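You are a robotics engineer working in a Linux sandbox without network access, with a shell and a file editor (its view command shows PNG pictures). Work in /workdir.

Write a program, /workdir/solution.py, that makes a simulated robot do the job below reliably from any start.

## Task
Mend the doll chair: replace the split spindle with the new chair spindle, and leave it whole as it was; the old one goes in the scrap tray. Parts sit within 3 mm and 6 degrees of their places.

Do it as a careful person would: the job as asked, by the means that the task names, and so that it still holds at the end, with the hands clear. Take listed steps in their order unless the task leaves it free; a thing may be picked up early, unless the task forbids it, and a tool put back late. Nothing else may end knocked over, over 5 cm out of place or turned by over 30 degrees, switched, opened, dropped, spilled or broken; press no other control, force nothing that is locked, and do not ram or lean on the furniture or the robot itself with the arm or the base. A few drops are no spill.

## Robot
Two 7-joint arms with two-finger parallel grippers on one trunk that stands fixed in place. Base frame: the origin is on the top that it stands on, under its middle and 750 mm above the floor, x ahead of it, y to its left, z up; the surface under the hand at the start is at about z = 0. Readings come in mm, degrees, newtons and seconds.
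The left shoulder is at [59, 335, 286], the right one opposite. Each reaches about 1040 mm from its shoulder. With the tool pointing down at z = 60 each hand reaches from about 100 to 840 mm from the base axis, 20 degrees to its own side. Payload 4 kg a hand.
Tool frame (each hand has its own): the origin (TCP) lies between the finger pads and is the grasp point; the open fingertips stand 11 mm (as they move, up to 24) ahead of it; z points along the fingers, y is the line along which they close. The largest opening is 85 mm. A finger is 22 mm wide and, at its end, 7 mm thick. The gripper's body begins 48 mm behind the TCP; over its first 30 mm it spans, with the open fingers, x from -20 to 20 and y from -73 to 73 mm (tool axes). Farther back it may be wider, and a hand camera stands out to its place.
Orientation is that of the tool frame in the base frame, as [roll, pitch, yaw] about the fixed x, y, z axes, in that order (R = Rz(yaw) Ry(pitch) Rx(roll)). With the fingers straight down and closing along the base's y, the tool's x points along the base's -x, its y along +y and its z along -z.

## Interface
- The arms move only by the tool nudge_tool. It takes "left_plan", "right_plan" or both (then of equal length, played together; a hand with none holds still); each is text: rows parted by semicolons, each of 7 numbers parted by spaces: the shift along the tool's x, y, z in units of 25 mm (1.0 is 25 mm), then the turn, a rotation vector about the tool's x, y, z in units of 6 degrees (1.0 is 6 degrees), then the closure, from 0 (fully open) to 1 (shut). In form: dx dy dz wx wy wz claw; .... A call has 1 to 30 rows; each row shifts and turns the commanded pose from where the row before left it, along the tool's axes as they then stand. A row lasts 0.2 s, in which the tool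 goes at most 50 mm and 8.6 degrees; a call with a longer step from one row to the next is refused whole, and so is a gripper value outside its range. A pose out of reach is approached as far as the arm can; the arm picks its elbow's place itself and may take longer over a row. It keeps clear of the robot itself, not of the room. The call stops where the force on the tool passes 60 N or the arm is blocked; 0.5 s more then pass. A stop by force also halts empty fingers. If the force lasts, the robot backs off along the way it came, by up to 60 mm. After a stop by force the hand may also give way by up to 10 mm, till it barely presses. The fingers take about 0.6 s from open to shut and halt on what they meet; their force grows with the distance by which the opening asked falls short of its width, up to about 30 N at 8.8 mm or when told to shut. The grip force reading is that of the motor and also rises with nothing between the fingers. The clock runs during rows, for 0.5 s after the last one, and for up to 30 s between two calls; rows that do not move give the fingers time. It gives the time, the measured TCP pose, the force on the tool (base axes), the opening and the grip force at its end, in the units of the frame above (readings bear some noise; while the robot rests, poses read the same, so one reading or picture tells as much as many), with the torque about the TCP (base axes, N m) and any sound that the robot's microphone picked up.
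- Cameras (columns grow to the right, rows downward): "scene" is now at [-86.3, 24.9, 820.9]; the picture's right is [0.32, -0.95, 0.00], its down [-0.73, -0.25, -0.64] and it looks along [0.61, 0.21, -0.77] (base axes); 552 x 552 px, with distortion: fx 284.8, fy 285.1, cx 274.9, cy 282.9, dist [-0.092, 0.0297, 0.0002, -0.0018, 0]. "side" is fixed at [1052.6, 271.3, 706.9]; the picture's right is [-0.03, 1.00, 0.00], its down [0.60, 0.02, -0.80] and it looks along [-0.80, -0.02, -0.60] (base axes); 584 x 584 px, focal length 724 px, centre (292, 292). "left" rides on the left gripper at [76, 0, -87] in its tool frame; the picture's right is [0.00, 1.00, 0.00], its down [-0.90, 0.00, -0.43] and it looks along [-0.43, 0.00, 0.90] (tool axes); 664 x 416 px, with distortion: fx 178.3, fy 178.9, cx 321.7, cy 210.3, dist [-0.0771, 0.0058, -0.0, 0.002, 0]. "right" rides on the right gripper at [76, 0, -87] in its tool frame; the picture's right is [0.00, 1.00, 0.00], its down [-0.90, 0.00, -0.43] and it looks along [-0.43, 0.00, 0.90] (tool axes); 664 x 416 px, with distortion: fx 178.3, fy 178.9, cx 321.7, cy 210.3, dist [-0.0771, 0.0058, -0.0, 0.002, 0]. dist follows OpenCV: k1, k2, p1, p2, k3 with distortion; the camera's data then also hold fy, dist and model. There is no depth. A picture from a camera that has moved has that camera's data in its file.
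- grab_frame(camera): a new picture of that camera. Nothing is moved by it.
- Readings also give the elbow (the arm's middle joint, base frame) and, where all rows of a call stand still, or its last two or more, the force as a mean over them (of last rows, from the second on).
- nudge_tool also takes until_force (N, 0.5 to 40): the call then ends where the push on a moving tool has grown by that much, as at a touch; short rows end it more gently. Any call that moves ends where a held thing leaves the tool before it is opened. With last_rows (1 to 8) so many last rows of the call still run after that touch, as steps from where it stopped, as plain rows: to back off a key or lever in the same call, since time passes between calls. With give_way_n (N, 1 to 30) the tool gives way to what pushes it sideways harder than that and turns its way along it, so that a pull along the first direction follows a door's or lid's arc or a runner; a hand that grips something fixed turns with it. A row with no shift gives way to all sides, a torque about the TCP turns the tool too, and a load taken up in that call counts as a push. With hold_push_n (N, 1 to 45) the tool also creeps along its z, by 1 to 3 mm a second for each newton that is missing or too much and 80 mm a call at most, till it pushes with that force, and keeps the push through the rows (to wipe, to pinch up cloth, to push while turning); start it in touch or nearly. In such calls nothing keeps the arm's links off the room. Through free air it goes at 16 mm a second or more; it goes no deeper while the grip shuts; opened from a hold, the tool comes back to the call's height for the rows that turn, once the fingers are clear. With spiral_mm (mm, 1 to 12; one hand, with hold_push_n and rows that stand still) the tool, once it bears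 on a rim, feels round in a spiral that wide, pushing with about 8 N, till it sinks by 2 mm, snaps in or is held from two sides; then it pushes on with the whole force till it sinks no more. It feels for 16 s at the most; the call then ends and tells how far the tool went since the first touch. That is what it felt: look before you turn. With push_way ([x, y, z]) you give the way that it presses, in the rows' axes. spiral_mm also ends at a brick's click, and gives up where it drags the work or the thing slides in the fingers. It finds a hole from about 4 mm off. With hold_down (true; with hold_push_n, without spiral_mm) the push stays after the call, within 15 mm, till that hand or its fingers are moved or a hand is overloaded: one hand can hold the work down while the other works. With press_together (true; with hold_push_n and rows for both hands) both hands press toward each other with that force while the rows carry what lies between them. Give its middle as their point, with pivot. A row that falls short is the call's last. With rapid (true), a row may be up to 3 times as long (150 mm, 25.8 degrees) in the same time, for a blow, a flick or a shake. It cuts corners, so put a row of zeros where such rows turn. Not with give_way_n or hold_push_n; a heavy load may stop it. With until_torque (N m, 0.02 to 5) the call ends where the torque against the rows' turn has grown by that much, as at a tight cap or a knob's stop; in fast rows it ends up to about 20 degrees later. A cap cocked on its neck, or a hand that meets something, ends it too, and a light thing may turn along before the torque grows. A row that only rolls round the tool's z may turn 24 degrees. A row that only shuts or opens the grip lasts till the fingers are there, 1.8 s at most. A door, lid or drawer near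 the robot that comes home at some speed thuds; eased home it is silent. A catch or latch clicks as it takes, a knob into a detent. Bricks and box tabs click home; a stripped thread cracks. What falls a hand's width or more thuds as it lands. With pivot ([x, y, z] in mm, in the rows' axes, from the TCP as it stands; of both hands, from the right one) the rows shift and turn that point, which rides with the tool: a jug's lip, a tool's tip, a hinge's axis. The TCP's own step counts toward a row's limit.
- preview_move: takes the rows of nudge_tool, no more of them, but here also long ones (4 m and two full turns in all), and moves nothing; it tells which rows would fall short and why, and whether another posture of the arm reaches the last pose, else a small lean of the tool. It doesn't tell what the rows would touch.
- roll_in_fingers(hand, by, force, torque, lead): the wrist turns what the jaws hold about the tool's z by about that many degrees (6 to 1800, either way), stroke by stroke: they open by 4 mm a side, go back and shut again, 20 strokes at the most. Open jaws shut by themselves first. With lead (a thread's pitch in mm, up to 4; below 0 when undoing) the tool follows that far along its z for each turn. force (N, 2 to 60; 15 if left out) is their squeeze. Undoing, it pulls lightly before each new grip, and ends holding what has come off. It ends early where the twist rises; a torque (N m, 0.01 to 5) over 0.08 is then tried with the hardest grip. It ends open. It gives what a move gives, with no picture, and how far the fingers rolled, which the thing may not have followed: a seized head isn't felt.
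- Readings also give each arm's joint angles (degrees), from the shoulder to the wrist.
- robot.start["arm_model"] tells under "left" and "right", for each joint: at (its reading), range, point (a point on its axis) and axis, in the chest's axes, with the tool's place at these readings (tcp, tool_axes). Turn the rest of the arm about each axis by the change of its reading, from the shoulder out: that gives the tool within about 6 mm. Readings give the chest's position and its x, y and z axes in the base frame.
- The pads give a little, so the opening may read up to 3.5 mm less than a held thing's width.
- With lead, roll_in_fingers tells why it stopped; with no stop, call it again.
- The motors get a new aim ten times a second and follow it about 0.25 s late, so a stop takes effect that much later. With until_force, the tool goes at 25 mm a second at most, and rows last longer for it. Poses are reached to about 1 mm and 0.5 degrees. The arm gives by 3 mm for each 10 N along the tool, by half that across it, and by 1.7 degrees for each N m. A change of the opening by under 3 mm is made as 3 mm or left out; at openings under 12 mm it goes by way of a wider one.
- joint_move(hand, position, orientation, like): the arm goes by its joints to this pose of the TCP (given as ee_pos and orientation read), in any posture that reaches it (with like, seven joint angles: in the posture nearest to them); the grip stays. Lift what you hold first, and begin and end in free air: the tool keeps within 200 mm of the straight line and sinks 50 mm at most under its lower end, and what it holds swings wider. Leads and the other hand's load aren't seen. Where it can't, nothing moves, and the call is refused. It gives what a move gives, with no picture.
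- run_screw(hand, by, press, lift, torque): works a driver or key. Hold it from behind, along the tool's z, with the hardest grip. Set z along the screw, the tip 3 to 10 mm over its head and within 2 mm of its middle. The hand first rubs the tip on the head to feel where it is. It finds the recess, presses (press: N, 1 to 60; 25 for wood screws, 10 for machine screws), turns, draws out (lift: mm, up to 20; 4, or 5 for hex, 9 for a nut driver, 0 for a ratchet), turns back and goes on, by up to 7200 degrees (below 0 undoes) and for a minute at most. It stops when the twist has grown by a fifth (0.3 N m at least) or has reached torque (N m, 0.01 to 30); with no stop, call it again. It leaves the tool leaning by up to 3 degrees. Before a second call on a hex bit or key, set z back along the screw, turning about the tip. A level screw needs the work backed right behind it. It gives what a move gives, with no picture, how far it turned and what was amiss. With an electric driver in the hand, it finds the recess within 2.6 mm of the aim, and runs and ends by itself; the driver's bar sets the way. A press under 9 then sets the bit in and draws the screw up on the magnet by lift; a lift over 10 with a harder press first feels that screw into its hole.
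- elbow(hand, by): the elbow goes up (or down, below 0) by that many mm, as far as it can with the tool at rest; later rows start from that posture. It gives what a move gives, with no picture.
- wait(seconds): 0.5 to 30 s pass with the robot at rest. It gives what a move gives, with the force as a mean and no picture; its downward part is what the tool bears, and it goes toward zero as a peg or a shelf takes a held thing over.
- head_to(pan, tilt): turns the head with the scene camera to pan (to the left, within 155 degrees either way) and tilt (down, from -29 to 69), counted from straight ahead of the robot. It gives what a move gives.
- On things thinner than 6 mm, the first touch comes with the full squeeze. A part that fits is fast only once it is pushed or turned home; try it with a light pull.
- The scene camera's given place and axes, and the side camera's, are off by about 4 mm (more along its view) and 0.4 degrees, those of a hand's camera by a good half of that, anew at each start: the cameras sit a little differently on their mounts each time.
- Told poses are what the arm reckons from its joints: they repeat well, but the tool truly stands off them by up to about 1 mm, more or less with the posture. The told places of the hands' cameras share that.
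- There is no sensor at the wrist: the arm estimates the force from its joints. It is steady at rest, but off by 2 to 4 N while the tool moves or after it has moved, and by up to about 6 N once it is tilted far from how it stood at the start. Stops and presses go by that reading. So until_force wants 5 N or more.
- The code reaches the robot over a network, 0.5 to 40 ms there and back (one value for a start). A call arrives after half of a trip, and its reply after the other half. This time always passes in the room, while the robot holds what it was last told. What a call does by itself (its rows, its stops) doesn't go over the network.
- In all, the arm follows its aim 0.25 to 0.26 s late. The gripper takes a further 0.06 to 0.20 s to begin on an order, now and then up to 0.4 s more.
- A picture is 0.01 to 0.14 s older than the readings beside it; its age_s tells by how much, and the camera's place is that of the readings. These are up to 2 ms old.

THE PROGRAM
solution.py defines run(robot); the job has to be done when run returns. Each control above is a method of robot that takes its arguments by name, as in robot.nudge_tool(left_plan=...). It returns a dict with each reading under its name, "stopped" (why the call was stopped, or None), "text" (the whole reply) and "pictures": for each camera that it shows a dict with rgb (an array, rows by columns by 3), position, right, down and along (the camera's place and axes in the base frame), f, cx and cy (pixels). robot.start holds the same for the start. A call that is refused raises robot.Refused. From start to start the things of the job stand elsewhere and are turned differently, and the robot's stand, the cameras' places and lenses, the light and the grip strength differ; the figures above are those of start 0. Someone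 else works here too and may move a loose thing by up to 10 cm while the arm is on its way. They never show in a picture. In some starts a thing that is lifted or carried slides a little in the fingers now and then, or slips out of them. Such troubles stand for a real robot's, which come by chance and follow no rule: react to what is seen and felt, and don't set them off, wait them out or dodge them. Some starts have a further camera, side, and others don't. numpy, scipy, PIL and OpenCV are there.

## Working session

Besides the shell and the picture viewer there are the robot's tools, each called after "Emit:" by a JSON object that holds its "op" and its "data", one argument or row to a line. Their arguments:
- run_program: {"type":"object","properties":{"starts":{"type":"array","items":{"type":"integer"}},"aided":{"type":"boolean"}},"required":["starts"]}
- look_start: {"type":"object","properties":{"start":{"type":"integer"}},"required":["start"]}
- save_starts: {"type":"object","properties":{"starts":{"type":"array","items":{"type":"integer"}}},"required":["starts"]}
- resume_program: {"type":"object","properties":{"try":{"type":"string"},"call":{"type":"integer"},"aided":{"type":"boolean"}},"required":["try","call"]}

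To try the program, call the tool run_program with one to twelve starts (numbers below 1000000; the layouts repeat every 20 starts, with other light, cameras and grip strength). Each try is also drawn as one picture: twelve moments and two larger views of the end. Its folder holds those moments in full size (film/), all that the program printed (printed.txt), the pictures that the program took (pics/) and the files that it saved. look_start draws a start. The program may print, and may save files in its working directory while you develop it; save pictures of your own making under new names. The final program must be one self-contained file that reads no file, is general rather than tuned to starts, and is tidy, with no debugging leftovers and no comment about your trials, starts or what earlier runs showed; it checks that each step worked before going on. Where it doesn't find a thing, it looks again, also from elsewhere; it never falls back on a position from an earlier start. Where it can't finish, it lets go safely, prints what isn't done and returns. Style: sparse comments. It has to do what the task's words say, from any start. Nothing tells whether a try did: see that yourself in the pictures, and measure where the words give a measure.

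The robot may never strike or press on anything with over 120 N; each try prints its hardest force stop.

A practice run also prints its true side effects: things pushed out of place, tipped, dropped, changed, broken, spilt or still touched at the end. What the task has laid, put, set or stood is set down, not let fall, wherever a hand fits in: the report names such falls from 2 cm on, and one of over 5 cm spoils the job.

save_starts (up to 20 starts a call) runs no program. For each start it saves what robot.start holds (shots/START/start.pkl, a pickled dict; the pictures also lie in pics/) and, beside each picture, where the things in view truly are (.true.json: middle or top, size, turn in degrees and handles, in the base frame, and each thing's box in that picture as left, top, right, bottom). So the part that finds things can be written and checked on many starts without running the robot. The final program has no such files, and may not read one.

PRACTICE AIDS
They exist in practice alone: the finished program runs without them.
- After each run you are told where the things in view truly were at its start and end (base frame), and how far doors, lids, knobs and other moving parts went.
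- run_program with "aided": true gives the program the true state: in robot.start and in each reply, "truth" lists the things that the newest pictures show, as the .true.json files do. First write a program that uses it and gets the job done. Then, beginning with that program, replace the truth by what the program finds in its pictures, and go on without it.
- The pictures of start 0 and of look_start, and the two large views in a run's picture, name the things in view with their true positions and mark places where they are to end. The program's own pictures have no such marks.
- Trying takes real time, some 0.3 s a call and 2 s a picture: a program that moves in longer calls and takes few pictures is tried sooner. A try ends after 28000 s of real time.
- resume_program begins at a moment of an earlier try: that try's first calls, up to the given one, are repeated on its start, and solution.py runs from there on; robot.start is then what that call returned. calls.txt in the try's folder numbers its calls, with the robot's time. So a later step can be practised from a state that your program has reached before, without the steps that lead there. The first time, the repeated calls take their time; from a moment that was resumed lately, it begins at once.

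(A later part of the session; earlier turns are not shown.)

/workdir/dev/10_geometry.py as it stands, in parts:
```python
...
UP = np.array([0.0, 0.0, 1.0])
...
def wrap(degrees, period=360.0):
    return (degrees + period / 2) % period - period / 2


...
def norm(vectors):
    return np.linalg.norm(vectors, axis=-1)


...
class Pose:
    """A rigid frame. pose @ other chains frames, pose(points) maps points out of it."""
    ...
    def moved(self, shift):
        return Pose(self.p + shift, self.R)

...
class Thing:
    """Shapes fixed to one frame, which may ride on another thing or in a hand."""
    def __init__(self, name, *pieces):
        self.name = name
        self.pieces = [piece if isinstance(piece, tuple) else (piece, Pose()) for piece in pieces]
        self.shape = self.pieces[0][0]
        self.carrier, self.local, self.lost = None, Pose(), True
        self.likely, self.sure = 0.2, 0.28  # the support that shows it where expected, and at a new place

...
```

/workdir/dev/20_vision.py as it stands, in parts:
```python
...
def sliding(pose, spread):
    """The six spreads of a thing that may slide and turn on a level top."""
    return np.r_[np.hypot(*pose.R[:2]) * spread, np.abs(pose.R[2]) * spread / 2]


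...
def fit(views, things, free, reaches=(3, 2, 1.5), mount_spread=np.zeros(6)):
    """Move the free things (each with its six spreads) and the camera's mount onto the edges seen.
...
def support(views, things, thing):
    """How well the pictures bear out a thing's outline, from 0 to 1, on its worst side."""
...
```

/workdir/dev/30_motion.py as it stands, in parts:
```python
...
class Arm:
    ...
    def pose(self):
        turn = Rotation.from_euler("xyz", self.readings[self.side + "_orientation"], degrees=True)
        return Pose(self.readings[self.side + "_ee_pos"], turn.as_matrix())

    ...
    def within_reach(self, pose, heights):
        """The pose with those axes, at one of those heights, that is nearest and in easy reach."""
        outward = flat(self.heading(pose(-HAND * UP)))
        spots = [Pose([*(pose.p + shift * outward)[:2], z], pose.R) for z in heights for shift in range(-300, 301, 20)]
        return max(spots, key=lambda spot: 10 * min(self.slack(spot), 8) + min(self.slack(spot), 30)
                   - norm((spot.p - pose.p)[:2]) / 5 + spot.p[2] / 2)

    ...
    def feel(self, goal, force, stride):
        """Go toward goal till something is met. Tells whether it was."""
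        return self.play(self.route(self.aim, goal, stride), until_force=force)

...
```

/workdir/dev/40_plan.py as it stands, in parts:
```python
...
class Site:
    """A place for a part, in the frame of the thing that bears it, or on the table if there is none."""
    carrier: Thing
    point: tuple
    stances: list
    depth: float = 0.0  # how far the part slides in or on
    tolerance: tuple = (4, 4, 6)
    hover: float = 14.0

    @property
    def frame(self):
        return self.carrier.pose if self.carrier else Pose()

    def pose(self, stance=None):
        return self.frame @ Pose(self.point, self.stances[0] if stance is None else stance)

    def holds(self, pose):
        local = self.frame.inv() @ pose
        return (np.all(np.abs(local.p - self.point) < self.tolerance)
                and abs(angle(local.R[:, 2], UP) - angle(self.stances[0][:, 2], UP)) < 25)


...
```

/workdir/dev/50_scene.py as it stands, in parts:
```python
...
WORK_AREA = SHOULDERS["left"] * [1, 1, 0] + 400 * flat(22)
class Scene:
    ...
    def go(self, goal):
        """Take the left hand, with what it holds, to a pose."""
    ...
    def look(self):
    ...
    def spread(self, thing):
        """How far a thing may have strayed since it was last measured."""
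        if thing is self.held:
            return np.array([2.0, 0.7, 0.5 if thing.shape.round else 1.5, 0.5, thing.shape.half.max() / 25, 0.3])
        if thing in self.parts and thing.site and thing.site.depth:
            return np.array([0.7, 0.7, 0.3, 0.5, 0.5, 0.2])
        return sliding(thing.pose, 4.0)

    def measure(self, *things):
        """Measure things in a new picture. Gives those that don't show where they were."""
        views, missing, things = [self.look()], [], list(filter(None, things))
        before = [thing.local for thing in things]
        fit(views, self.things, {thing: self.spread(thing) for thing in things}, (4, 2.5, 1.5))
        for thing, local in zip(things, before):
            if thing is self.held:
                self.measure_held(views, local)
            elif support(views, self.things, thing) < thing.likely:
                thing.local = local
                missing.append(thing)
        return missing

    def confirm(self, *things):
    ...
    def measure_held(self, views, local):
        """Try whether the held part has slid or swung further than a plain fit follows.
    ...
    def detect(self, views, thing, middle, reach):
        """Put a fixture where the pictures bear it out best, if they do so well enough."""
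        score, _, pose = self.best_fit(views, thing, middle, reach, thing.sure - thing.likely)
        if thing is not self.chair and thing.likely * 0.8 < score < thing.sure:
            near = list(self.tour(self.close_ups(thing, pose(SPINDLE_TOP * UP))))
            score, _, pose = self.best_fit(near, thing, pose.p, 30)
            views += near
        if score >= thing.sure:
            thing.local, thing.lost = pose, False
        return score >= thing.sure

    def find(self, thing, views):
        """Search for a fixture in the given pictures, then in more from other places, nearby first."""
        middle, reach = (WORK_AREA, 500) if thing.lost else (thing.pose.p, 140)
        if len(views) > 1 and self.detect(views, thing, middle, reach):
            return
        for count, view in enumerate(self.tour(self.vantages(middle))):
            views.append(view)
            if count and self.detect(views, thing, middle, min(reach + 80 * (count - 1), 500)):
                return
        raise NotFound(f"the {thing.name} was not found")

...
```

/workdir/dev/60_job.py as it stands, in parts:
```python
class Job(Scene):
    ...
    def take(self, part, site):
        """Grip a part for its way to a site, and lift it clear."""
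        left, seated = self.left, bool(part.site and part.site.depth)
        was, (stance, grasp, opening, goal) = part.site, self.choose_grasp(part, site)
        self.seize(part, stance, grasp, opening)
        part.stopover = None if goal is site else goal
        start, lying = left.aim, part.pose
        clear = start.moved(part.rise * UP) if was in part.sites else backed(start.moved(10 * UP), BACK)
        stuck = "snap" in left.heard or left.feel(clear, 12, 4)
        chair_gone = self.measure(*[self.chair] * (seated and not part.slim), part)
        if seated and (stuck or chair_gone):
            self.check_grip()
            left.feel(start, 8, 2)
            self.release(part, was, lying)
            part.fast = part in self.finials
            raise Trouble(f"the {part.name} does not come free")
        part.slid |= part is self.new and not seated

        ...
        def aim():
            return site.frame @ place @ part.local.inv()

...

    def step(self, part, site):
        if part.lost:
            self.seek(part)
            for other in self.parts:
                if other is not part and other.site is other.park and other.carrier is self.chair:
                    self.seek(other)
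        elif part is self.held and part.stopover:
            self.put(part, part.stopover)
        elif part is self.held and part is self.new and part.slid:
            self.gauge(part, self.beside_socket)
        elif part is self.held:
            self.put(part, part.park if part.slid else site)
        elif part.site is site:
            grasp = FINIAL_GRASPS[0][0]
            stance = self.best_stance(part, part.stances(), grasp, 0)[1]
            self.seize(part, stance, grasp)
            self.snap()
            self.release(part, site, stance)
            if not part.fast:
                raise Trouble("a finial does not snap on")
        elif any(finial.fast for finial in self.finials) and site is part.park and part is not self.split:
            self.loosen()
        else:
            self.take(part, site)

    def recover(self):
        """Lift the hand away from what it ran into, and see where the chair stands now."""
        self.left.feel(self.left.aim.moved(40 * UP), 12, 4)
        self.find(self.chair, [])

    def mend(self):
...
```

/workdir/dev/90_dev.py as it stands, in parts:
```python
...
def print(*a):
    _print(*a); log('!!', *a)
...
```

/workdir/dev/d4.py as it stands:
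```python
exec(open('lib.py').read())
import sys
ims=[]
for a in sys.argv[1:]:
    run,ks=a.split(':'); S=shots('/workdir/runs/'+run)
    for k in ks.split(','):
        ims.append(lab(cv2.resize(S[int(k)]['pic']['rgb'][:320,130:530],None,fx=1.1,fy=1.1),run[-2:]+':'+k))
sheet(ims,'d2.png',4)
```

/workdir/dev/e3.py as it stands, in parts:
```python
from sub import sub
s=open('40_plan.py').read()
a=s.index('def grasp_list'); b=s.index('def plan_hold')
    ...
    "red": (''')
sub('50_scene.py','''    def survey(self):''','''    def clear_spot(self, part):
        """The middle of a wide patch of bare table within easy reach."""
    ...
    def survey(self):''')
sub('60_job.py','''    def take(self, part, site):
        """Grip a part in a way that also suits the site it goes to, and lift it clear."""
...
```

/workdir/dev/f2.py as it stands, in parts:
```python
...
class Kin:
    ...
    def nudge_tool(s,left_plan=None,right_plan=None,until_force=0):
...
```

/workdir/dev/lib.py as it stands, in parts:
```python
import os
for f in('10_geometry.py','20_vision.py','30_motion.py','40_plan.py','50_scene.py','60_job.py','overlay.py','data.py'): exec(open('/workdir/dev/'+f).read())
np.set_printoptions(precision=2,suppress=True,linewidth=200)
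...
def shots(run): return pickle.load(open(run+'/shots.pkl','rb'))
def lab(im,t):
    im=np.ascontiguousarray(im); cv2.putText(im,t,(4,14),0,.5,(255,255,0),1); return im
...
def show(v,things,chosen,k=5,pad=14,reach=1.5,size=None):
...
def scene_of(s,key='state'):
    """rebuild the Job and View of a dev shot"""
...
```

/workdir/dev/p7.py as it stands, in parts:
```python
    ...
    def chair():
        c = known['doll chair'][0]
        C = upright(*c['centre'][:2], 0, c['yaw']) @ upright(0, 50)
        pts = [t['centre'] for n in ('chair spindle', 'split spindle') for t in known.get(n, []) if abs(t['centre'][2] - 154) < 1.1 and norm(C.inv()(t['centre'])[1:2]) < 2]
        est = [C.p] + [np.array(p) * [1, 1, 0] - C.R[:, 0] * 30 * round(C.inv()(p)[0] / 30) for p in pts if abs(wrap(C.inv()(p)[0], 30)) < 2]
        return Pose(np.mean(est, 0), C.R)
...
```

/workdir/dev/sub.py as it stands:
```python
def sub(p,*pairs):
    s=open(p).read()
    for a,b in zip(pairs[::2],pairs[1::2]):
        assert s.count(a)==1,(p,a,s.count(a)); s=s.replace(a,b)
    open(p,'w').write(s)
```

```bash
cd /workdir/dev; awk '/new spindle +-> /{p=1} p' ../runs/034_start82/log.txt | cut -c1-190 | head -70; echo ======; awk '/new spindle +-> /{p=1} p' ../runs/034_start84/log.txt | cut -c1-170 | head -50
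```

```text
step 189 298.2 new spindle  -> (0, 0, 154) w 20.8 [  34   72    2   42   29   95 -135]
    27 spind s0.02 d0.0/0.0 e[ 31.9 -32.9   0. ] new s s0.03 d0.0/0.0 e[ 31.9 -32.9   0. ]
  ? detect spindle holder 2 True 0.5 [586.5 583.3   0. ] 0 e  1s
!! Trouble: the new spindle or what bears it has moved
step 201 323.3 new spindle  -> (0, 0, 154) w 20.8 [-44  21  14  52  -6  98   4]
    30 spind s0.41 d0.2/0.4 e[ 0.5 -0.1 -0. ] new s s0.51 d0.4/0.4 e[ 0.5  0.1 -0. ]
    31 new s* s0.44 d0.4/0.3 e[-1.1  0.2 -0.3]
!! SHIFT chair [-42. -70.   0.] 3
step 217 341.1 new spindle held -> (0, 0, 154) w 12.0 [-25  44   1  68   0  67  20]
    32 chair s0.04 d0.0/0.0 e[42.7 68.   0. ] new s* s0.42 d0.4/1.5 e[ 0.1  0.2 -0.3]
      # 224 353.5 nudge heard: thud | stopped in row 7 (left hand): the held thing left the tool
!! Trouble: the left hand lost its hold
step 224 353.5 new spindle  -> (0, 0, 154) w 0.0 [-40 -13  -5  88  -2  95   4]
  seek new spindle shot 34
      # 225 354.8 nudge heard: thud
  leads 2 0.62[314. 559.   7.] 0.55[304. 547.   7.] 0.54[324. 572.   7.] 0.46[294. 534.   7.] true [([315.0, 558.0, 7.0], 90, array([179.,  52.,   7.]))]
  ? detect new spindle 2 0.76 [314.6 557.4   6.2] 90 e [0.4 0.6 0.8]
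  seek finial shot 38
  ? detect finial 2 0.25 [464.5 347.4 114.5] 0 e [39.5 68.6  0.5]
  ? detect finial 2 0.04 [399.5 301.6  10.5] 90 e [104.5 114.4 104.5]
  leads 2 0.21[576. 414.  12.] 0.20[579. 414.  10.] 0.19[599. 344.  10.] 0.19[601. 344.  12.] true [([504.0, 416.0, 115.0], 0, array([  17., -120.,  115.])), ([488.0, 505.0, 115.0], 0, array
      # 263 464.7 wait heard: thud
  ? detect finial 2 0.11 [563.9 387.   10.5] 90 e [104.1 108.   -0.5]
  ? detect finial 2 0.07 [598.4 342.   10.5] 90 e [ 69.6 153.   -0.5]
  leads 5 0.43[441. 226.  10.] 0.30[459. 394. 114.] 0.41[441. 226.  12.] 0.28[461. 396. 114.] true [([442.0, 224.0, 10.0], 90, array([-167.,  -37.,   10.])), ([668.0, 495.0, 10.0], 90, array
  ? detect finial 2 0.62 [441.8 224.   10.5] 90 e [ 0.2 -0.  -0.5]
  seek finial shot 53
  ? detect finial 2 0.19 [450.9 440.2 114.5] 0 e [  -8.9 -216.2 -104.5]
  ? detect finial 2 0.08 [365.2 471.3  10.5] 90 e [  76.8 -247.3   -0.5]
  leads 2 0.32[416. 441. 114.] 0.34[459. 391. 113.] 0.32[416. 439. 114.] 0.31[459. 391. 114.] true [([442.0, 224.0, 10.0], 90, array([-167.,  -37.,   10.])), ([668.0, 495.0, 10.0], 90, array
  ? detect finial 2 0.02 [419.5 441.1 114.5] 0 e [  22.5 -217.1 -104.5]
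  ? detect finial 2 0.03 [455.1 390.6 113.5] 90 e [ -13.1 -166.6 -103.5]
  ? detect finial 2 0.54 [667.5 495.   10.5] 90 e [ 0.5  0.  -0.5]
  seek crest rail shot 65
  ? detect crest rail 2 0.18 [487.6 397.9 116. ] 0 e [  86.4   41.1 -106. ]
  leads 2 0.24[590. 255.  36.] 0.24[590. 240.  36.] 0.24[589. 255.  41.] 0.23[591. 240.  41.] true [([574.0, 439.0, 10.0], 90, array([  33., -192.,   10.]))]
  ? detect crest rail 2 0.03 [596.8 271.1  36. ] 0 e [-22.8 167.9 -26. ]
  ? detect crest rail 2 0.08 [585.6 456.8  13. ] 0 e [-13.6 -14.8  -3. ]
  ? detect crest rail 2 0.10 [570.5 439.9  13. ] 0 e [ 1.5  2.1 -3. ]
  leads 5 0.26[588. 447.  13.] 0.25[578. 480.  13.] 0.25[590. 245.  36.] 0.25[583. 432.  13.] true [([572.0, 442.0, 10.0], 90, array([  36., -190.,   10.]))]
  ? detect crest rail 2 0.03 [480.7 390.4 116. ] 0 e [  91.3   51.6 -106. ]
  ? detect crest rail 2 0.02 [580.5 308.8  41. ] 0 e [ -8.5 133.2 -31. ]
  ? detect crest rail 2 0.04 [560.4 193.2  13. ] 0 e [ 11.6 248.8  -3. ]
step 386 744.5 finial  -> (-45, -71, 114.5) w 39.6 [ 30  42  29  80 -22  63 -57]
  ? detect: grasp finial at [-167.  -37.   10.] no 5 lean 45 open 54 to [460. 205.  12.] free 17.4 1s
    84 finia s0.68 d0.5/0.7 e[-0.2 -0.3 -0.5]
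    85 finia* s0.44 d1.5/0.0 e[-0.4  0.1 -2.3]
step 402 770.8 finial held -> (-45, -71, 114.5) w 19.6 [  58   44    4  121   60   48 -159]
    86 finia* s0.16 d0.3/0.0 e[0.8 1.2 0.5]
      # 408 784.1 nudge stopped in row 23 (left hand): touch
    87 finia s0.31 d2.4/0.0 e[0.  0.  0.5]
step 412 787.2 finial  -> (45, -71, 114.5) w 37.6 [ 33  55 -27  96  56  80  17]
  ? detect: grasp finial at [  78. -291.   10.] no 5 lean 45 open 54 to [460. 665.  12.] free 15.0 1s
    88 finia s0.48 d0.1/0.5 e[ 0.6 -0.  -0.5]
      # 423 807.5 nudge stopped in row 2 (left hand): touch
!! Trouble: the finial could not be gripped
step 424 808.6 finial  -> (45, -71, 114.5) w 53.5 [   6   42    3  118  115   32 -155]
  seek finial shot 89
  leads 2 0.56[667. 495.  10.] 0.52[667. 495.  12.] 0.31[657. 483.  10.] 0.29[657. 483.  12.] true [([461.0, 207.0, 12.0], 0, array([-186.,  -55.,   12.])), ([668.0, 495.0, 10.0], 90, array(
  ? detect finial 2 0.57 [667.4 495.1  10.5] 90 e [ 0.6 -0.1 -0.5]
  seek crest rail shot 93
  ? detect crest rail 2 0.18 [490.8 397.9 116. ] 0 e [  80.2   44.1 -106. ]
  leads 2 0.25[585. 452.  13.] 0.25[588. 467.  13.] 0.24[583. 437.  13.] 0.24[590. 242.  36.] true [([571.0, 442.0, 10.0], 90, array([  36., -189.,   10.]))]
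  ? detect crest rail 2 0.24 [571.2 443.   13. ] 0 e [-0.2 -1.  -3. ]
  ? detect crest rail 2 0.04 [587.4 242.7  36. ] 0 e [-16.4 199.3 -26. ]
  ? detect crest rail 2 0.01 [514.4 548.8  13. ] 0 e [-51.4 -34.8  -3. ]
  leads 5 0.26[590. 242.  36.] 0.26[589. 245.  41.] 0.26[588. 260.  36.] 0.25[586. 263.  41.] true [([463.0, 514.0, 10.0], 90, array([119., -90.,  10.]))]
  ? detect crest rail 2 0.19 [505.3 482.4  13. ] 0 e [-42.3  31.6  -3. ]
  ? detect crest rail 2 0.03 [597.3 266.5  36. ] 0 e [-134.3  247.5  -26. ]
  ? detect crest rail 2 0.01 [558.9 547.6  13. ] 0 e [-89.9 -25.6  -3. ]
======
step 231 492.8 new spindle  -> (0, 0, 154) w 40.4 [ -8  30  -9 102   6  49 -32]
    43 spind s0.01 d0.0/0.0 e[-86.7  -4.2   0. ] new s s0.01 d0.0/0.0 e[-86.7  -4.2   0. ]
  ? detect spindle holder 2 True 0.45 [562.2 437.4   0. ] 0 e  1s
!! Trouble: the new spindle or what bears it has moved
step 241 519.2 new spindle  -> (0, 0, 154) w 22.4 [-34  26  -3  44   1 100   0]
    46 spind s0.46 d1.1/0.1 e[-0.2  0.1  0. ] new s s0.56 d1.3/0.2 e[-0.  0. -0.]
    47 new s* s0.59 d0.6/0.4 e[-0.5 -0.   0.8]
!! SHIFT chair [-49. -44.   0.] 13
step 254 536.0 new spindle held -> (0, 0, 154) w 12.0 [-16  36  -5  86   3  58 -26]
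    48 chair s0.02 d0.0/0.0 e[55.4 33.3  0. ] new s* s0.41 d0.4/0.3 e[-0.3  0.1  0.6]
  ? detect chair 2 True 0.36 [631.6 265.7   0. ] 0 e [-0.3 -0.1  0. ] 3s
!! Trouble: the new spindle or what bears it has moved
step 263 551.6 new spindle held -> (0, 0, 154) w 12.0 [-12  15  -3  60   1  95   0]
    51 chair s0.43 d0.3/0.1 e[-0.4 -0.5  0. ] new s* s0.33 d1.0/0.9 e[-0.9  0.   0.8]
    52 chair s0.40 d0.4/0.1 e[-0.1 -0.4  0. ]
      # 275 573.0 nudge stopped in row 24 (left hand): touch
    53 chair s0.29 d2.5/0.7 e[-1.2 -0.4  0. ] new s s0.28 d2.1/0.8 e[-0.4 -0.4  0. ]
step 279 576.1 crest rail  -> (0, 0, 218) w 21.6 [  0  40 -14  60   9  82  21]
    54 chair s0.12 d0.0/0.0 e[-1.2 -0.4  0. ] crest s0.08 d0.0/0.0 e[ 4.1 -5.2  0. ]
  ? detect chair 2 True 0.29 [633.9 266.9   0. ] 0 e [-1.2 -1.1  0. ] 3s
    57 crest* s0.71 d6.9/0.2 e[0.1 0.1 1. ]
step 301 612.4 crest rail held -> (0, 0, 218) w 20.0 [ -3  57 -15  37  12  86  57]
    58 chair s0.05 d0.0/0.0 e[-1.2 -1.1  0. ] crest* s0.69 d0.1/0.0 e[0.2 0.4 0.9]
  ? detect chair 2 True 0.36 [633.4 266.1   0. ] 0 e [-0.8 -0.1  0. ] 3s
      # 317 650.7 nudge stopped in row 26 (left hand): touch
    61 chair s0.18 d0.0/0.0 e[-0.8 -0.1  0. ] crest s0.65 d1.6/0.3 e[-0.4  0.7  0. ]
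step 321 653.7 crest rail  -> (0, 0, 218) w 36.0 [ -3  56 -12  41  10  83  58]
    62 chair s0.19 d0.0/0.0 e[-0.8 -0.1  0. ] crest s0.61 d0.2/0.1 e[-0.4  0.6  0. ]
  ? detect chair 2 True 0.31 [633.4 266.1   0. ] 0 e [-0.9  0.1  0. ] 3s
    65 crest* s0.68 d0.6/0.4 e[-0.3 -0.4 -0.3]
step 339 683.1 crest rail held -> (0, 0, 218) w 20.0 [-1 57 -9 37  8 86 58]
    66 chair s0.46 d0.3/0.3 e[-0.6 -0.3  0. ] crest* s0.72 d0.6/0.1 e[ 0.6 -0.3  0.4]
      # 349 699.1 nudge stopped in row 3 (left hand): touch
    67 chair s0.54 d0.3/0.0 e[-0.6 -0.   0. ] crest s0.64 d0.9/0.1 e[0.3 0.3 0. ]
step 353 702.5 finial  -> (-60, 0, 242.5) w 36.4 [  1  39 -11  56   6  86  53]
    68 chair s0.43 d3.2/0.0 e[ 1.2 -2.7  0. ] finia s0.55 d2.4/0.0 e[0.2 0.6 0.5]
    69 finia* s0.32 d1.0/0.0 e[-0.5  0.4 -0.4]
step 367 718.7 finial held -> (-60, 0, 242.5) w 20.8 [ 6 56 -1 44  1 80 11]
    70 chair s0.38 d2.3/0.1 e[-0.6 -1.1  0. ] finia* s0.28 d0.4/0.0 e[-0.8  0.5 -0.6]
      # 375 731.5 nudge stopped in row 22 (left hand): touch
      # 376 735.4 nudge heard: snap
    71 chair s0.38 d0.5/0.0 e[-0.7 -1.5  0. ] finia s0.47 d0.5/0.0 e[-0.4 -0.4  0.5]
step 381 739.6 finial  -> (60, 0, 242.5) w 38.0 [10 45 -1 42  1 93  6]
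    72 chair s0.48 d0.5/0.0 e[-0.5 -1.2  0. ] finia s0.54 d3.1/0.1 e[-0.3 -0.   0.5]
    73 finia* s0.40 d0.3/0.0 e[-0.  -0.3  0. ]
step 394 754.9 finial held -> (60, 0, 242.5) w 19.6 [-2 49 -1 59  1 72 18]
    74 chair s0.53 d0.2/0.0 e[-0.4 -1.   0. ] finia* s0.36 d0.4/0.0 e[0.6 0.  0.2]
      # 403 767.0 nudge stopped in row 15 (left hand): touch
      # 409 773.2 nudge stopped in row 11 (left hand): touch
      # 415 781.6 nudge stopped in row 22 (left hand): touch
```

View /workdir/runs/034_start82/film.png

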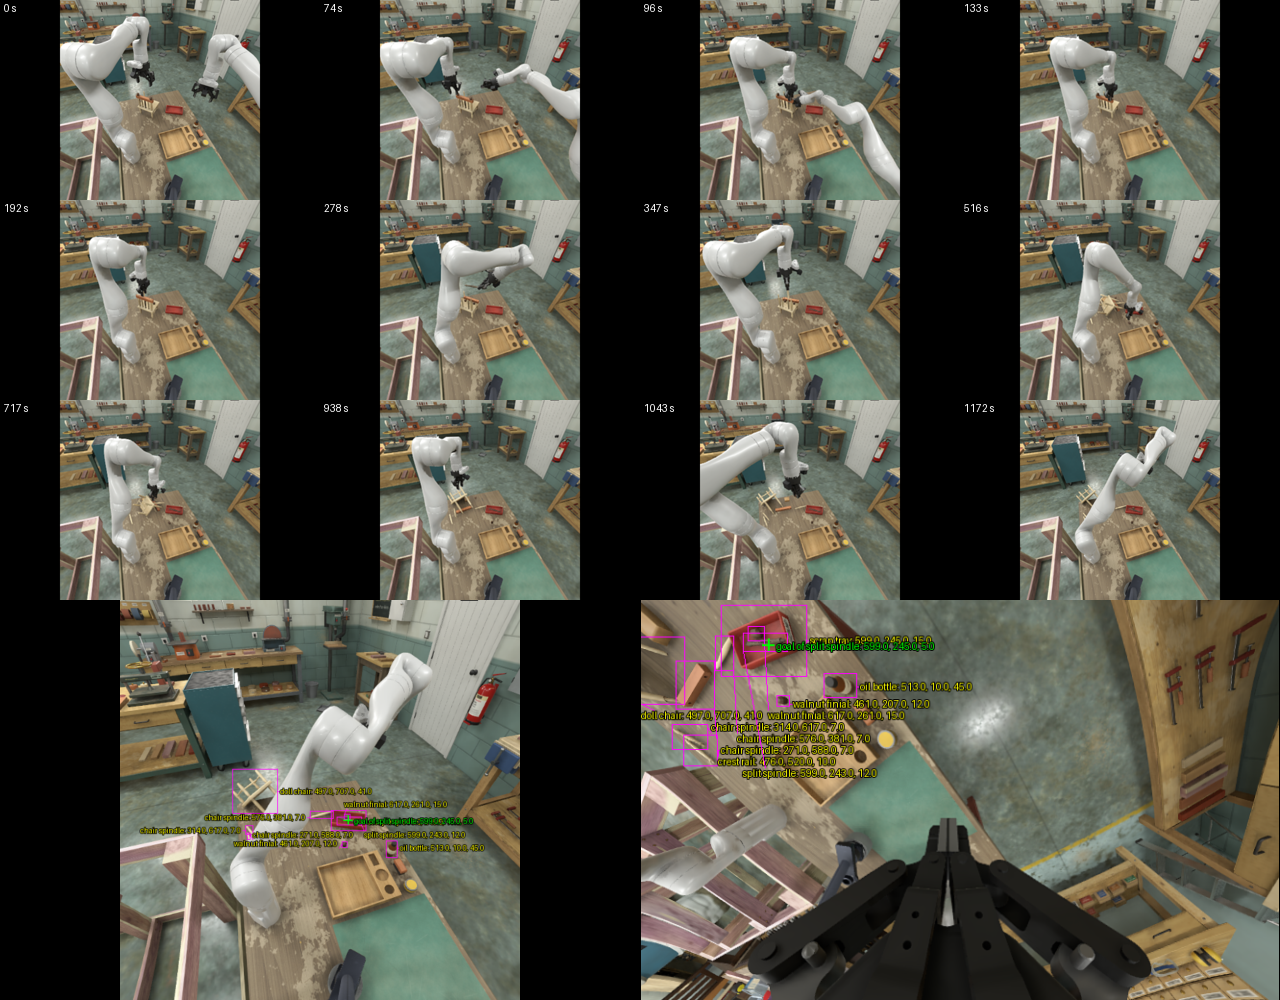

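```bash
cd /workdir/dev; awk '/new spindle +-> /{exit} /split spindle +-> /{p=1} p' ../runs/034_start84/log.txt | cut -c1-170 | head -30; python3 d4.py 034_start84:51,52,53,54,57,58
```

```text
step 139 216.1 split spindle  -> (0, 0, 20) w 36.4 [  12   59   36   38  -29   89 -108]
    21 chair s0.31 d0.6/0.2 e[-0.6 -1.1  0. ] split s0.31 d0.3/0.2 e[-0.8 -0.2  0. ]
    22 split* s0.32 d0.2/0.1 e[-0.1 -0.3  0.2]
!! SHIFT scrap tray [-55.   6.   0.] -4
step 152 235.7 split spindle held -> (0, 0, 20) w 12.0 [  32   27    5  116   90   40 -131]
    23 scrap s0.02 d0.0/0.0 e[53.9 -5.1  0. ] split* s0.30 d0.6/0.0 e[ 0.5 -0.1  1.2]
  ? detect scrap tray 2 True 0.75 [457.6 379.9   0. ] 0 e  0s
!! Trouble: the split spindle or what bears it has moved
step 165 262.2 split spindle held -> (0, 0, 20) w 12.0 [ -5 -12  19  87   5  94  -6]
    26 scrap s0.76 d0.3/0.0 e[-0.9 -0.   0. ] split* s0.26 d9.8/3.7 e[ 8.  -5.8  3.4]
      # 174 283.2 nudge stopped in row 4 (left hand): touch
    27 scrap s0.36 d1.0/0.2 e[-0.9 -0.2  0. ] split s0.07 d1.0/0.2 e[ 9.1 -7.2  0. ]
  seek split spindle shot 28
  ? detect split spindle 2 0.24 [456.5 380.3  11.9] 90 e [ 9.5 -7.3  0.1]
  leads 2 0.34[692. 314. 124.] 0.31[679. 332. 131.] 0.30[704. 287. 124.] 0.30[679. 314. 117.] true [([466.0, 373.0, 12.0], 90, array([170.,  99.,  12.]))]
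  ? detect split spindle 2 0.07 [719.1 276.7 119.2] 78 e [-253.1   96.3 -107.2]
  ? detect split spindle 2 0.07 [715.  287.9 118.5] 76 e [-249.    85.1 -106.5]
  ? detect split spindle 2 0.23 [466.  373.1  11.4] 90 e [ 0.  -0.1  0.6]
  leads 5 0.35[692. 317. 124.] 0.34[709. 287. 124.] 0.31[692. 274. 110.] 0.31[677. 312. 110.] true [([466.0, 373.0, 12.0], 90, array([170.,  99.,  12.]))]
  ? detect split spindle 2 0.20 [466.2 373.2  11.6] 90 e [-0.2 -0.2  0.4]
!! SHIFT spindle holder [85.  5.  0.] 14
```

View /workdir/pics/d2.png

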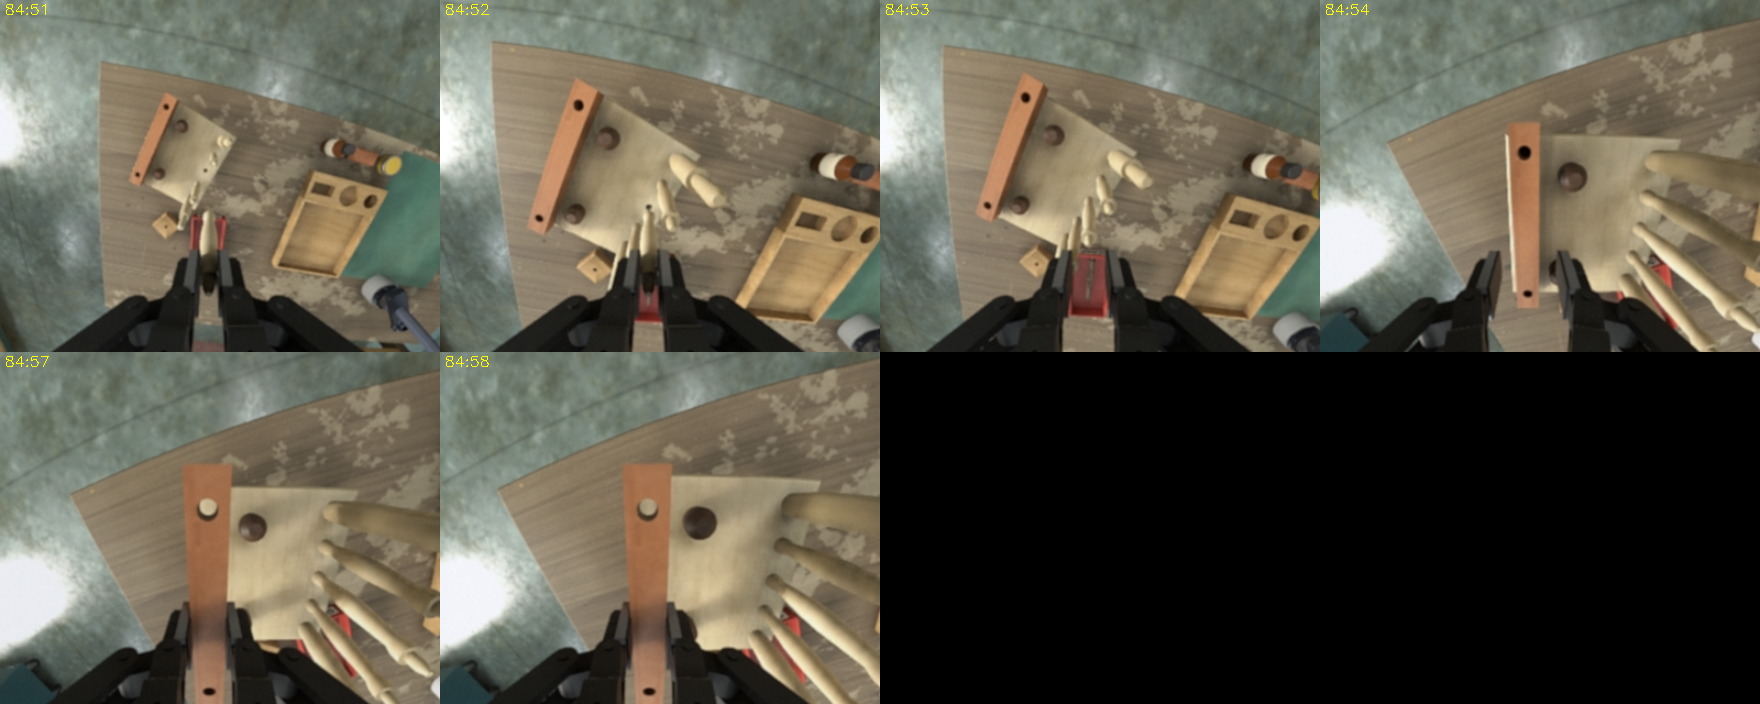

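```bash
cd /workdir/dev; export OMP_NUM_THREADS=1; cat > k6.py <<'EOF'
exec(open('lib.py').read())
from PIL import Image
import sys
S=shots('/workdir/runs/'+sys.argv[1]); ims=[]
for k in map(int,sys.argv[2:]):
    j,v,E=scene_of(S[k],'after'); 
    T=[t for t in S[k]['truth'] if t['name'] in('doll chair','crest rail')]
    print(k,j.chair.pose.p,round(j.chair.pose.yaw,1),[(t['centre'],t['yaw']) for t in T], j.rail.local.p, round(j.rail.local.yaw,1),j.finials[0].local.p,j.finials[1].local.p)
    im=show(v,j.things,[j.chair],size=560); o=np.zeros((562,562,3),np.uint8); o[:im.shape[0],:im.shape[1]]=im; ims.append(lab(o,str(k)))
Image.fromarray(np.hstack(ims)).save('/workdir/pics/d2.png')
EOF
python3 k6.py 034_start84 52 53 54; head -24 ../runs/034_start84/log.txt | grep -E "chair" | cut -c1-150
```

```text
52 [631.41 265.9    0.  ] 116.7 [([676.0, 288.0, 122.0], 117.0), ([722.0, 313.0, 116.0], 117.0)] [   0.91 -101.96  116.  ] -0.0 [-45.58 -69.99 114.5 ] [ 45.45 -71.39 114.5 ]
53 [633.85 266.35   0.  ] 117.5 [([677.0, 289.0, 122.0], 117.0), ([728.0, 309.0, 116.0], 118.0)] [   0.91 -101.96  116.  ] -0.0 [-45.58 -69.99 114.5 ] [ 45.45 -71.39 114.5 ]
54 [633.85 266.35   0.  ] 117.5 [([677.0, 289.0, 122.0], 117.0), ([728.0, 309.0, 116.0], 118.0)] [   0.91 -101.96  116.  ] -0.0 [-45.58 -69.99 114.5 ] [ 45.45 -71.39 114.5 ]
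  ? detect chair 2 True 0.43 [633.2 266.9   0. ] 0 e [-2.8 -1.5  0. ] 6s
    5 chair s0.60 d0.2/0.0 e[-0.2 -0.2  0. ]
    6 chair s0.56 d0.4/0.1 e[-0.3  0.3  0. ] finia s0.44 d0.6/0.1 e[-0.5  0.4  0.5]
    7 chair s0.51 d0.5/0.1 e[0.  0.7 0. ] finia s0.41 d0.3/0.1 e[-0.5  0.7  0.5]
    8 chair s0.48 d0.2/0.0 e[-0.1  0.6  0. ] finia s0.44 d0.5/0.0 e[0.3 0.2 0.5]
    9 chair s0.50 d0.7/0.0 e[-0.7  0.3  0. ] finia s0.45 d0.8/0.0 e[0.1 0.1 0. ]
    10 chair s0.56 d0.6/0.2 e[-0.1  0.2  0. ] finia* s0.47 d0.5/0.0 e[ 0.1  0.2 -0.4]
    11 chair s0.56 d0.6/0.2 e[ 0.2 -0.   0. ] finia* s0.49 d0.2/0.0 e[ 0.1 -0.2  0.4]
    12 chair s0.55 d0.3/0.1 e[-0.1 -0.2  0. ] finia s0.69 d0.8/0.1 e[-0.4  0.5  0.5]
    13 chair s0.58 d0.5/0.0 e[ 0.4 -0.1  0. ] finia s0.46 d0.3/0.0 e[-0.2 -0.1  0. ]
    14 chair s0.58 d0.2/0.1 e[0.1 0.1 0. ] finia* s0.44 d0.3/0.0 e[-0.1  0.4  0.4]
    15 chair s0.83 d0.3/0.0 e[ 0.  -0.2  0. ] finia* s0.54 d0.1/0.0 e[0.1 0.6 1. ]
```

View /workdir/pics/d2.png

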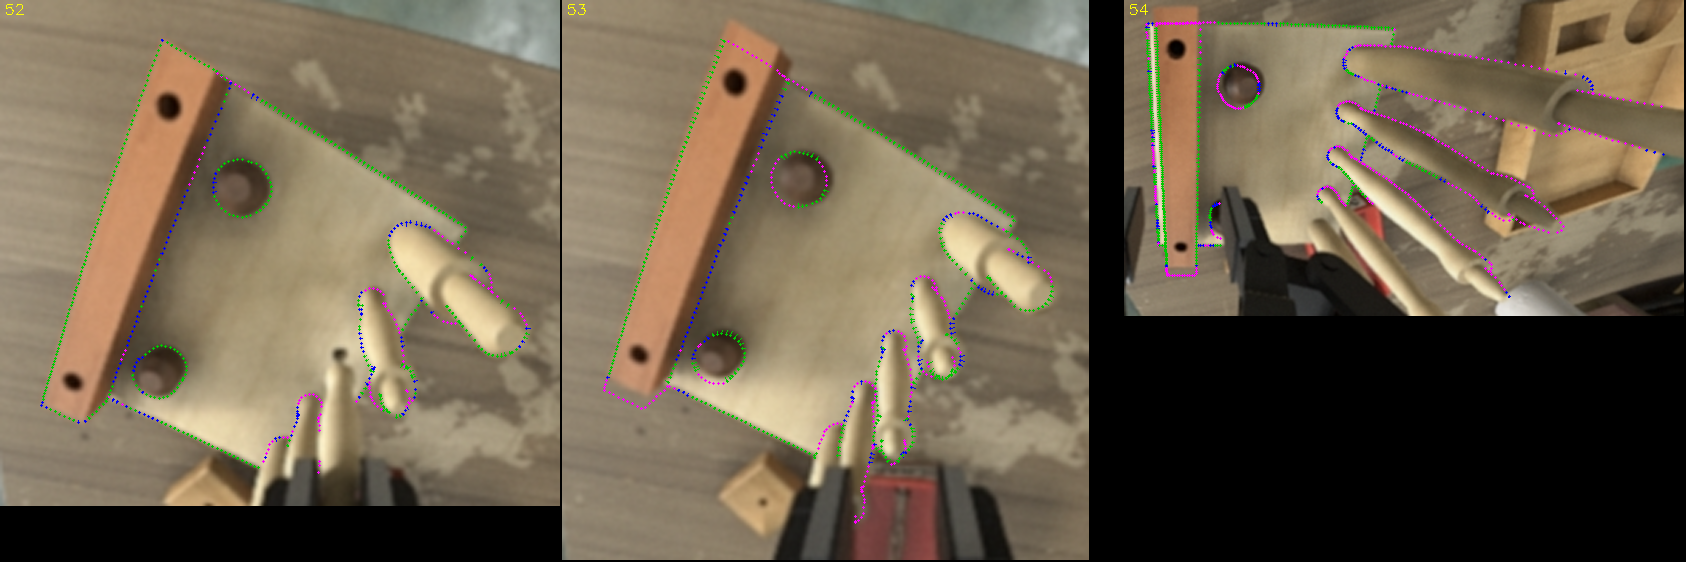

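```bash
cd /workdir/runs/034_start84; ls; sed -n '268,282p' calls.txt | cut -c1-330; ls film
```

```text
calls.txt
film
film.png
log.txt
pics
printed.txt
shots.pkl
solution.py
268 563.8 s wait
269 563.8 s grab_frame
270 564.8 s nudge_tool
271 565.5 s nudge_tool
272 566.2 s nudge_tool
273 566.9 s nudge_tool
274 567.6 s nudge_tool
275 573.0 s nudge_tool
276 573.9 s nudge_tool
277 575.1 s nudge_tool
278 576.1 s wait
279 576.1 s grab_frame
280 577.4 s nudge_tool
281 579.5 s nudge_tool
282 580.5 s wait
00_0s.png
01_35s.png
02_85s.png
03_117s.png
04_148s.png
05_186s.png
06_240s.png
07_302s.png
08_408s.png
09_541s.png
10_676s.png
11_792s.png
```

```bash
cd /workdir; cat > solution.py <<'EOF'
from PIL import Image
def run(robot):
    def show(tag, r):
        print(tag, r['left_ee_pos'], r['left_orientation'], r['left_force'], r['left_wrist_torque'], r['left_grip_width'])
        g = robot.grab_frame(camera='left'); Image.fromarray(g['pictures']['left']['rgb']).save(f'p_{tag}.png')
        print('   ', [(t['name'][:6], t.get('centre'), t.get('yaw'), t.get('tilt')) for t in g['truth'] if t['name'][:4] in ('doll', 'cres', 'chai') and 'centre' in t])
    show('a', robot.start)
    c = 1 - 22 / 85.3
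    show('b', robot.nudge_tool(left_plan=f'0 0 0 0 0 0 {c}'))
    for k in range(4):
        show(f'c{k}', robot.nudge_tool(left_plan=f'0 0 -0.46 0 0 0 {c}'))
EOF
```

```text
(no output)
```

Emit:
{"op": "resume_program", "data": {
  "try": "034_start84",
  "call": 275,
  "aided": true
}}

```text
start 84: the program ran to its end; ended at 578 s after 11 calls; force stops 0; side effects: none; picture: runs/035_start84/film.png
truly, at the start (base frame, mm): doll chair middle [675.0, 288.0, 122.0], turned 117.0 degrees; chair spindle middle [644.0, 239.0, 154.0], turned 117.0 degrees; chair spindle middle [561.0, 438.0, 71.0], turned 6.0 degrees; chair spindle middle [617.0, 293.0, 154.0], turned 117.0 degrees; crest rail middle [630.0, 266.0, 218.0], turned 117.0 degrees; walnut finial middle [657.0, 212.0, 243.0], turned 117.0 degrees; walnut finial middle [604.0, 319.0, 243.0], turned 117.0 degrees; split spindle middle [630.0, 266.0, 154.0], turned 117.0 degrees; chair scrap top [457.0, 380.0, 5.0], turned 52.0 degrees; oil bottle middle [513.0, 10.0, 45.0], turned 45.0 degrees; wax brush middle [459.0, -45.0, 20.0], turned 45.0 degrees; oak gift tray middle [319.0, 88.0, 15.0], turned 45.0 degrees; beeswax tin middle [399.0, -105.0, 15.0], turned 45.0 degrees
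truly, at the end (base frame, mm): doll chair middle [677.0, 289.0, 122.0], turned 117.0 degrees; chair spindle middle [647.0, 239.0, 154.0], turned 114.0 degrees; chair spindle middle [633.0, 266.0, 154.0], turned -64.0 degrees; chair spindle middle [619.0, 293.0, 154.0], turned 114.0 degrees; crest rail middle [728.0, 309.0, 116.0], turned 118.0 degrees; walnut finial middle [716.0, 256.0, 115.0], turned 70.0 degrees; walnut finial middle [677.0, 337.0, 115.0], turned 93.0 degrees; split spindle middle [466.0, 373.0, 12.0], turned -128.0 degrees; chair scrap top [456.0, 380.0, 5.0], turned 52.0 degrees; spindle holder middle [561.0, 438.0, 10.0], turned 6.0 degrees; scrap tray middle [456.0, 380.0, 15.0], turned 52.0 degrees; oil bottle middle [513.0, 10.0, 45.0], turned 45.0 degrees; wax brush middle [459.0, -45.0, 20.0], turned 45.0 degrees; oak gift tray middle [319.0, 88.0, 15.0], turned 45.0 degrees
a [631.0, 267.3, 209.1] [179.9, 0.1, -32.9] [1.3, -0.4, 0.5] [-0.01, 0.1, 0.02] 12.0
    [('doll c', [677.0, 289.0, 122.0], 117.0, 0), ('chair ', [647.0, 239.0, 154.0], 114.0, 0), ('chair ', [632.0, 266.0, 154.0], -63.0, 1), ('chair ', [619.0, 293.0, 154.0], 114.0, 0), ('crest ', [728.0, 309.0, 116.0], 118.0, 0)]
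b [630.9, 267.3, 209.0] [179.9, 0.1, -32.9] [1.1, -0.4, -0.2] [-0.02, 0.11, 0.03] 21.6
    [('doll c', [677.0, 289.0, 122.0], 117.0, 0), ('chair ', [647.0, 239.0, 154.0], 114.0, 1), ('chair ', [633.0, 266.0, 154.0], -64.0, 0), ('chair ', [619.0, 293.0, 154.0], 114.0, 0), ('crest ', [728.0, 309.0, 116.0], 118.0, 0)]
c0 [629.9, 266.8, 220.7] [179.9, 0.1, -33.0] [0.2, -1.6, -1.1] [0.17, -0.01, -0.01] 21.6
    [('doll c', [677.0, 289.0, 122.0], 117.0, 0), ('chair ', [647.0, 239.0, 154.0], 114.0, 0), ('chair ', [633.0, 266.0, 154.0], -64.0, 1), ('chair ', [619.0, 293.0, 154.0], 114.0, 0), ('crest ', [728.0, 309.0, 116.0], 118.0, 0)]
c1 [630.0, 267.0, 232.0] [179.9, 0.1, -32.9] [0.8, -0.6, 0.0] [0.01, 0.1, -0.06] 21.6
    [('doll c', [677.0, 289.0, 122.0], 117.0, 0), ('chair ', [647.0, 239.0, 154.0], 114.0, 0), ('chair ', [633.0, 266.0, 154.0], -64.0, 0), ('chair ', [619.0, 293.0, 154.0], 114.0, 0), ('crest ', [728.0, 309.0, 116.0], 118.0, 0)]
c2 [630.3, 267.4, 243.5] [179.9, 0.1, -33.0] [0.3, 0.9, -1.0] [-0.12, -0.06, -0.09] 21.6
    [('doll c', [677.0, 289.0, 122.0], 117.0, 0), ('chair ', [647.0, 239.0, 154.0], 114.0, 0), ('chair ', [633.0, 266.0, 154.0], -64.0, 0), ('chair ', [619.0, 293.0, 154.0], 114.0, 0), ('crest ', [728.0, 309.0, 116.0], 118.0, 0)]
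c3 [630.1, 267.4, 254.7] [179.9, 0.1, -33.0] [0.4, 0.8, -1.2] [-0.1, 0.08, -0.05] 21.6
    [('doll c', [677.0, 289.0, 122.0], 117.0, 0), ('chair ', [647.0, 239.0, 154.0], 114.0, 0), ('chair ', [633.0, 266.0, 154.0], -64.0, 0), ('chair ', [619.0, 293.0, 154.0], 114.0, 0), ('crest ', [728.0, 309.0, 116.0], 118.0, 0)]
```

```bash
cd /workdir/dev; export OMP_NUM_THREADS=1
cat > k7.py <<'EOF'
# chair error with parked riders fixed / free
exec(open('lib.py').read())
import sys
R={}
for run in sys.argv[1:]:
    for k,s in enumerate(shots('/workdir/runs/'+run)):
        if not s['tag'].startswith('confirm chair') or 'things' not in s: continue
        T=[t for t in s['truth'] if t['name']=='doll chair']
        if not T: continue
        for sp in (0,1.0,2.5):
            j,v,E=scene_of(s); th=[E[i] for i in s['things']]
            riders=[p for p in j.parts if p.carrier is j.chair and p not in th and not (p.site and p.site.depth)]
            if not riders: break
            free={t:j.spread(t) for t in th}
            if sp: free.update({p:sliding(p.pose,sp) for p in riders})
            fit([v],j.things,free,(4,2.5,1.5))
            e=np.array(T[0]['centre'])[:2]-j.chair.pose([0,-50,0])[:2]
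            su=support([v],j.things,j.chair)
            R.setdefault(sp,[]).append([norm(e),abs(wrap(T[0]['yaw']-j.chair.pose.yaw)),su])
            if '84' in run and 52<k<63: print(k,sp,j.chair.pose.p,round(su,2))
for sp,r in R.items(): r=np.array(r); print(sp,len(r),np.sqrt((r**2).mean(0)).round(3).tolist(),r[:,0].max().round(2),r[:,2].min().round(2))
EOF
cd ../runs; a=$(ls -d 033_* | head -7); b=$(ls -d 033_* | tail -5); cd ../dev; (python3 k7.py $a > o0.txt 2>&1 & (python3 k7.py $b; python3 k7.py 034_start84) > o1.txt 2>&1; wait); cat o0.txt o1.txt
```

```text
0 128 [1.089, 0.373, 0.538] 2.68 0.25
1.0 128 [1.038, 0.373, 0.544] 2.44 0.26
2.5 128 [1.022, 0.375, 0.544] 2.44 0.26
0 90 [0.939, 0.343, 0.53] 2.23 0.26
1.0 90 [0.925, 0.341, 0.536] 2.23 0.28
2.5 90 [0.924, 0.343, 0.537] 2.23 0.28
53 0 [633.85 266.35   0.  ] 0.29
53 1.0 [633.14 265.94   0.  ] 0.38
53 2.5 [632.94 265.94   0.  ] 0.39
54 0 [632.98 266.17   0.  ] 0.14
54 1.0 [632.99 266.13   0.  ] 0.17
54 2.5 [632.99 266.18   0.  ] 0.17
58 0 [632.27 266.67   0.  ] 0.13
58 1.0 [632.23 266.63   0.  ] 0.18
58 2.5 [632.24 266.66   0.  ] 0.18
61 0 [632.98 266.38   0.  ] 0.18
61 1.0 [632.99 266.38   0.  ] 0.21
61 2.5 [633.   266.38   0.  ] 0.21
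62 0 [632.98 266.32   0.  ] 0.19
62 1.0 [632.99 266.28   0.  ] 0.21
62 2.5 [632.99 266.32   0.  ] 0.21
0 22 [14.466, 2.694, 0.466] 67.7 0.03
1.0 22 [14.461, 2.695, 0.474] 67.69 0.03
2.5 22 [14.445, 2.714, 0.483] 67.62 0.03
```

```bash
cd /workdir/dev; export OMP_NUM_THREADS=1; python3 - <<'EOF'
from sub import sub
sub('50_scene.py','''        views, missing, things = [self.look()], [], list(filter(None, things))
        before = [thing.local for thing in things]
        fit(views, self.things, {thing: self.spread(thing) for thing in things}, (4, 2.5, 1.5))
        for thing, local in zip(things, before):
            if thing is self.held:
                self.measure_held(views, local)
            elif support(views, self.things, thing) < thing.likely:
                thing.local = local
                missing.append(thing)
        return missing
''','''        views, things = [self.look()], list(filter(None, things))
        riders = [part for part in self.parts if part.carrier in things and part not in things and not part.seated]
        before = {thing: thing.local for thing in things + riders}
        fit(views, self.things, {thing: self.spread(thing) for thing in before}, (4, 2.5, 1.5))
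        missing = [thing for thing in things
                   if thing is not self.held and support(views, self.things, thing) < thing.likely]
        for thing in missing + riders:
            thing.local = before[thing]
        if self.held in things:
            self.measure_held(views, before[self.held])
        return missing
''',
'''        if thing in self.parts and thing.site and thing.site.depth:
''','''        if thing in self.parts and thing.seated:
''',
'''        middle, reach = (WORK_AREA, 500) if thing.lost else (thing.pose.p, 140)
        if len(views) > 1 and self.detect(views, thing, middle, reach):
            return
''','''        middle, reach = (WORK_AREA, 500) if thing.lost else (thing.pose.p, 140)
        thing.doubtful = True
        if len(views) > 1 and self.detect(views, thing, middle, reach):
            return
        if self.left.aim.p[2] < 300:
            self.go(self.left.within_reach(self.left.aim, [400]))
''',
'''            thing.local, thing.lost = pose, False
''','''            thing.local, thing.lost, thing.doubtful = pose, False, False
''')
sub('10_geometry.py','''        self.carrier, self.local, self.lost = None, Pose(), True
''','''        self.carrier, self.local, self.lost, self.doubtful = None, Pose(), True, False
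''')
sub('40_plan.py','''    @property
    def done(self):''','''    @property
    def seated(self):
        return bool(self.site and self.site.depth)

    @property
    def done(self):''')
sub('60_job.py','''        left, seated = self.left, bool(part.site and part.site.depth)
''','''        left, seated = self.left, part.seated
''',
'''    def step(self, part, site):
        if part.lost:
''','''    def step(self, part, site):
        if doubted := [thing for thing in self.fixtures if thing.doubtful]:
            self.find(doubted[0], [])
        elif part.lost:
''',
'''        """Lift the hand away from what it ran into, and see where the chair stands now."""
        self.left.feel(self.left.aim.moved(40 * UP), 12, 4)
        self.find(self.chair, [])
''','''        """Lift the hand away from what it ran into, which may have shifted the chair."""
        self.chair.doubtful = True
        self.left.feel(self.left.aim.moved(40 * UP), 12, 4)
''')
EOF
grep -n "def put" -A22 60_job.py | tail -8; grep -n "def find" -A16 50_scene.py
```

```text
176-        if part in self.measure(site.carrier, part):
177-            self.seek(part)
178-
179-    def thread(self, part, goal, depth):
180-        """Lower the held part into its hole or onto its pegs, trying a few places round the aim."""
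181-        left = self.left
182-        for peck in PECKS[:1] + PECKS[1 + part.misses % 3 * 4:][:4]:
183-            tool = goal.moved(spin("z", goal.yaw) @ [*peck, 0])
239:    def find(self, thing, views):
240-        """Search for a fixture in the given pictures, then in more from other places, nearby first."""
241-        middle, reach = (WORK_AREA, 500) if thing.lost else (thing.pose.p, 140)
242-        thing.doubtful = True
243-        if len(views) > 1 and self.detect(views, thing, middle, reach):
244-            return
245-        if self.left.aim.p[2] < 300:
246-            self.go(self.left.within_reach(self.left.aim, [400]))
247-        for count, view in enumerate(self.tour(self.vantages(middle))):
248-            views.append(view)
249-            if count and self.detect(views, thing, middle, min(reach + 80 * (count - 1), 500)):
250-                return
251-        raise NotFound(f"the {thing.name} was not found")
252-
253-    def leads(self, part):
254-        """Where a missing part may be: where it was, in a site near there, where the first pictures have changed."""
255-        middle, changes, tried = part.pose.p, [], []
```

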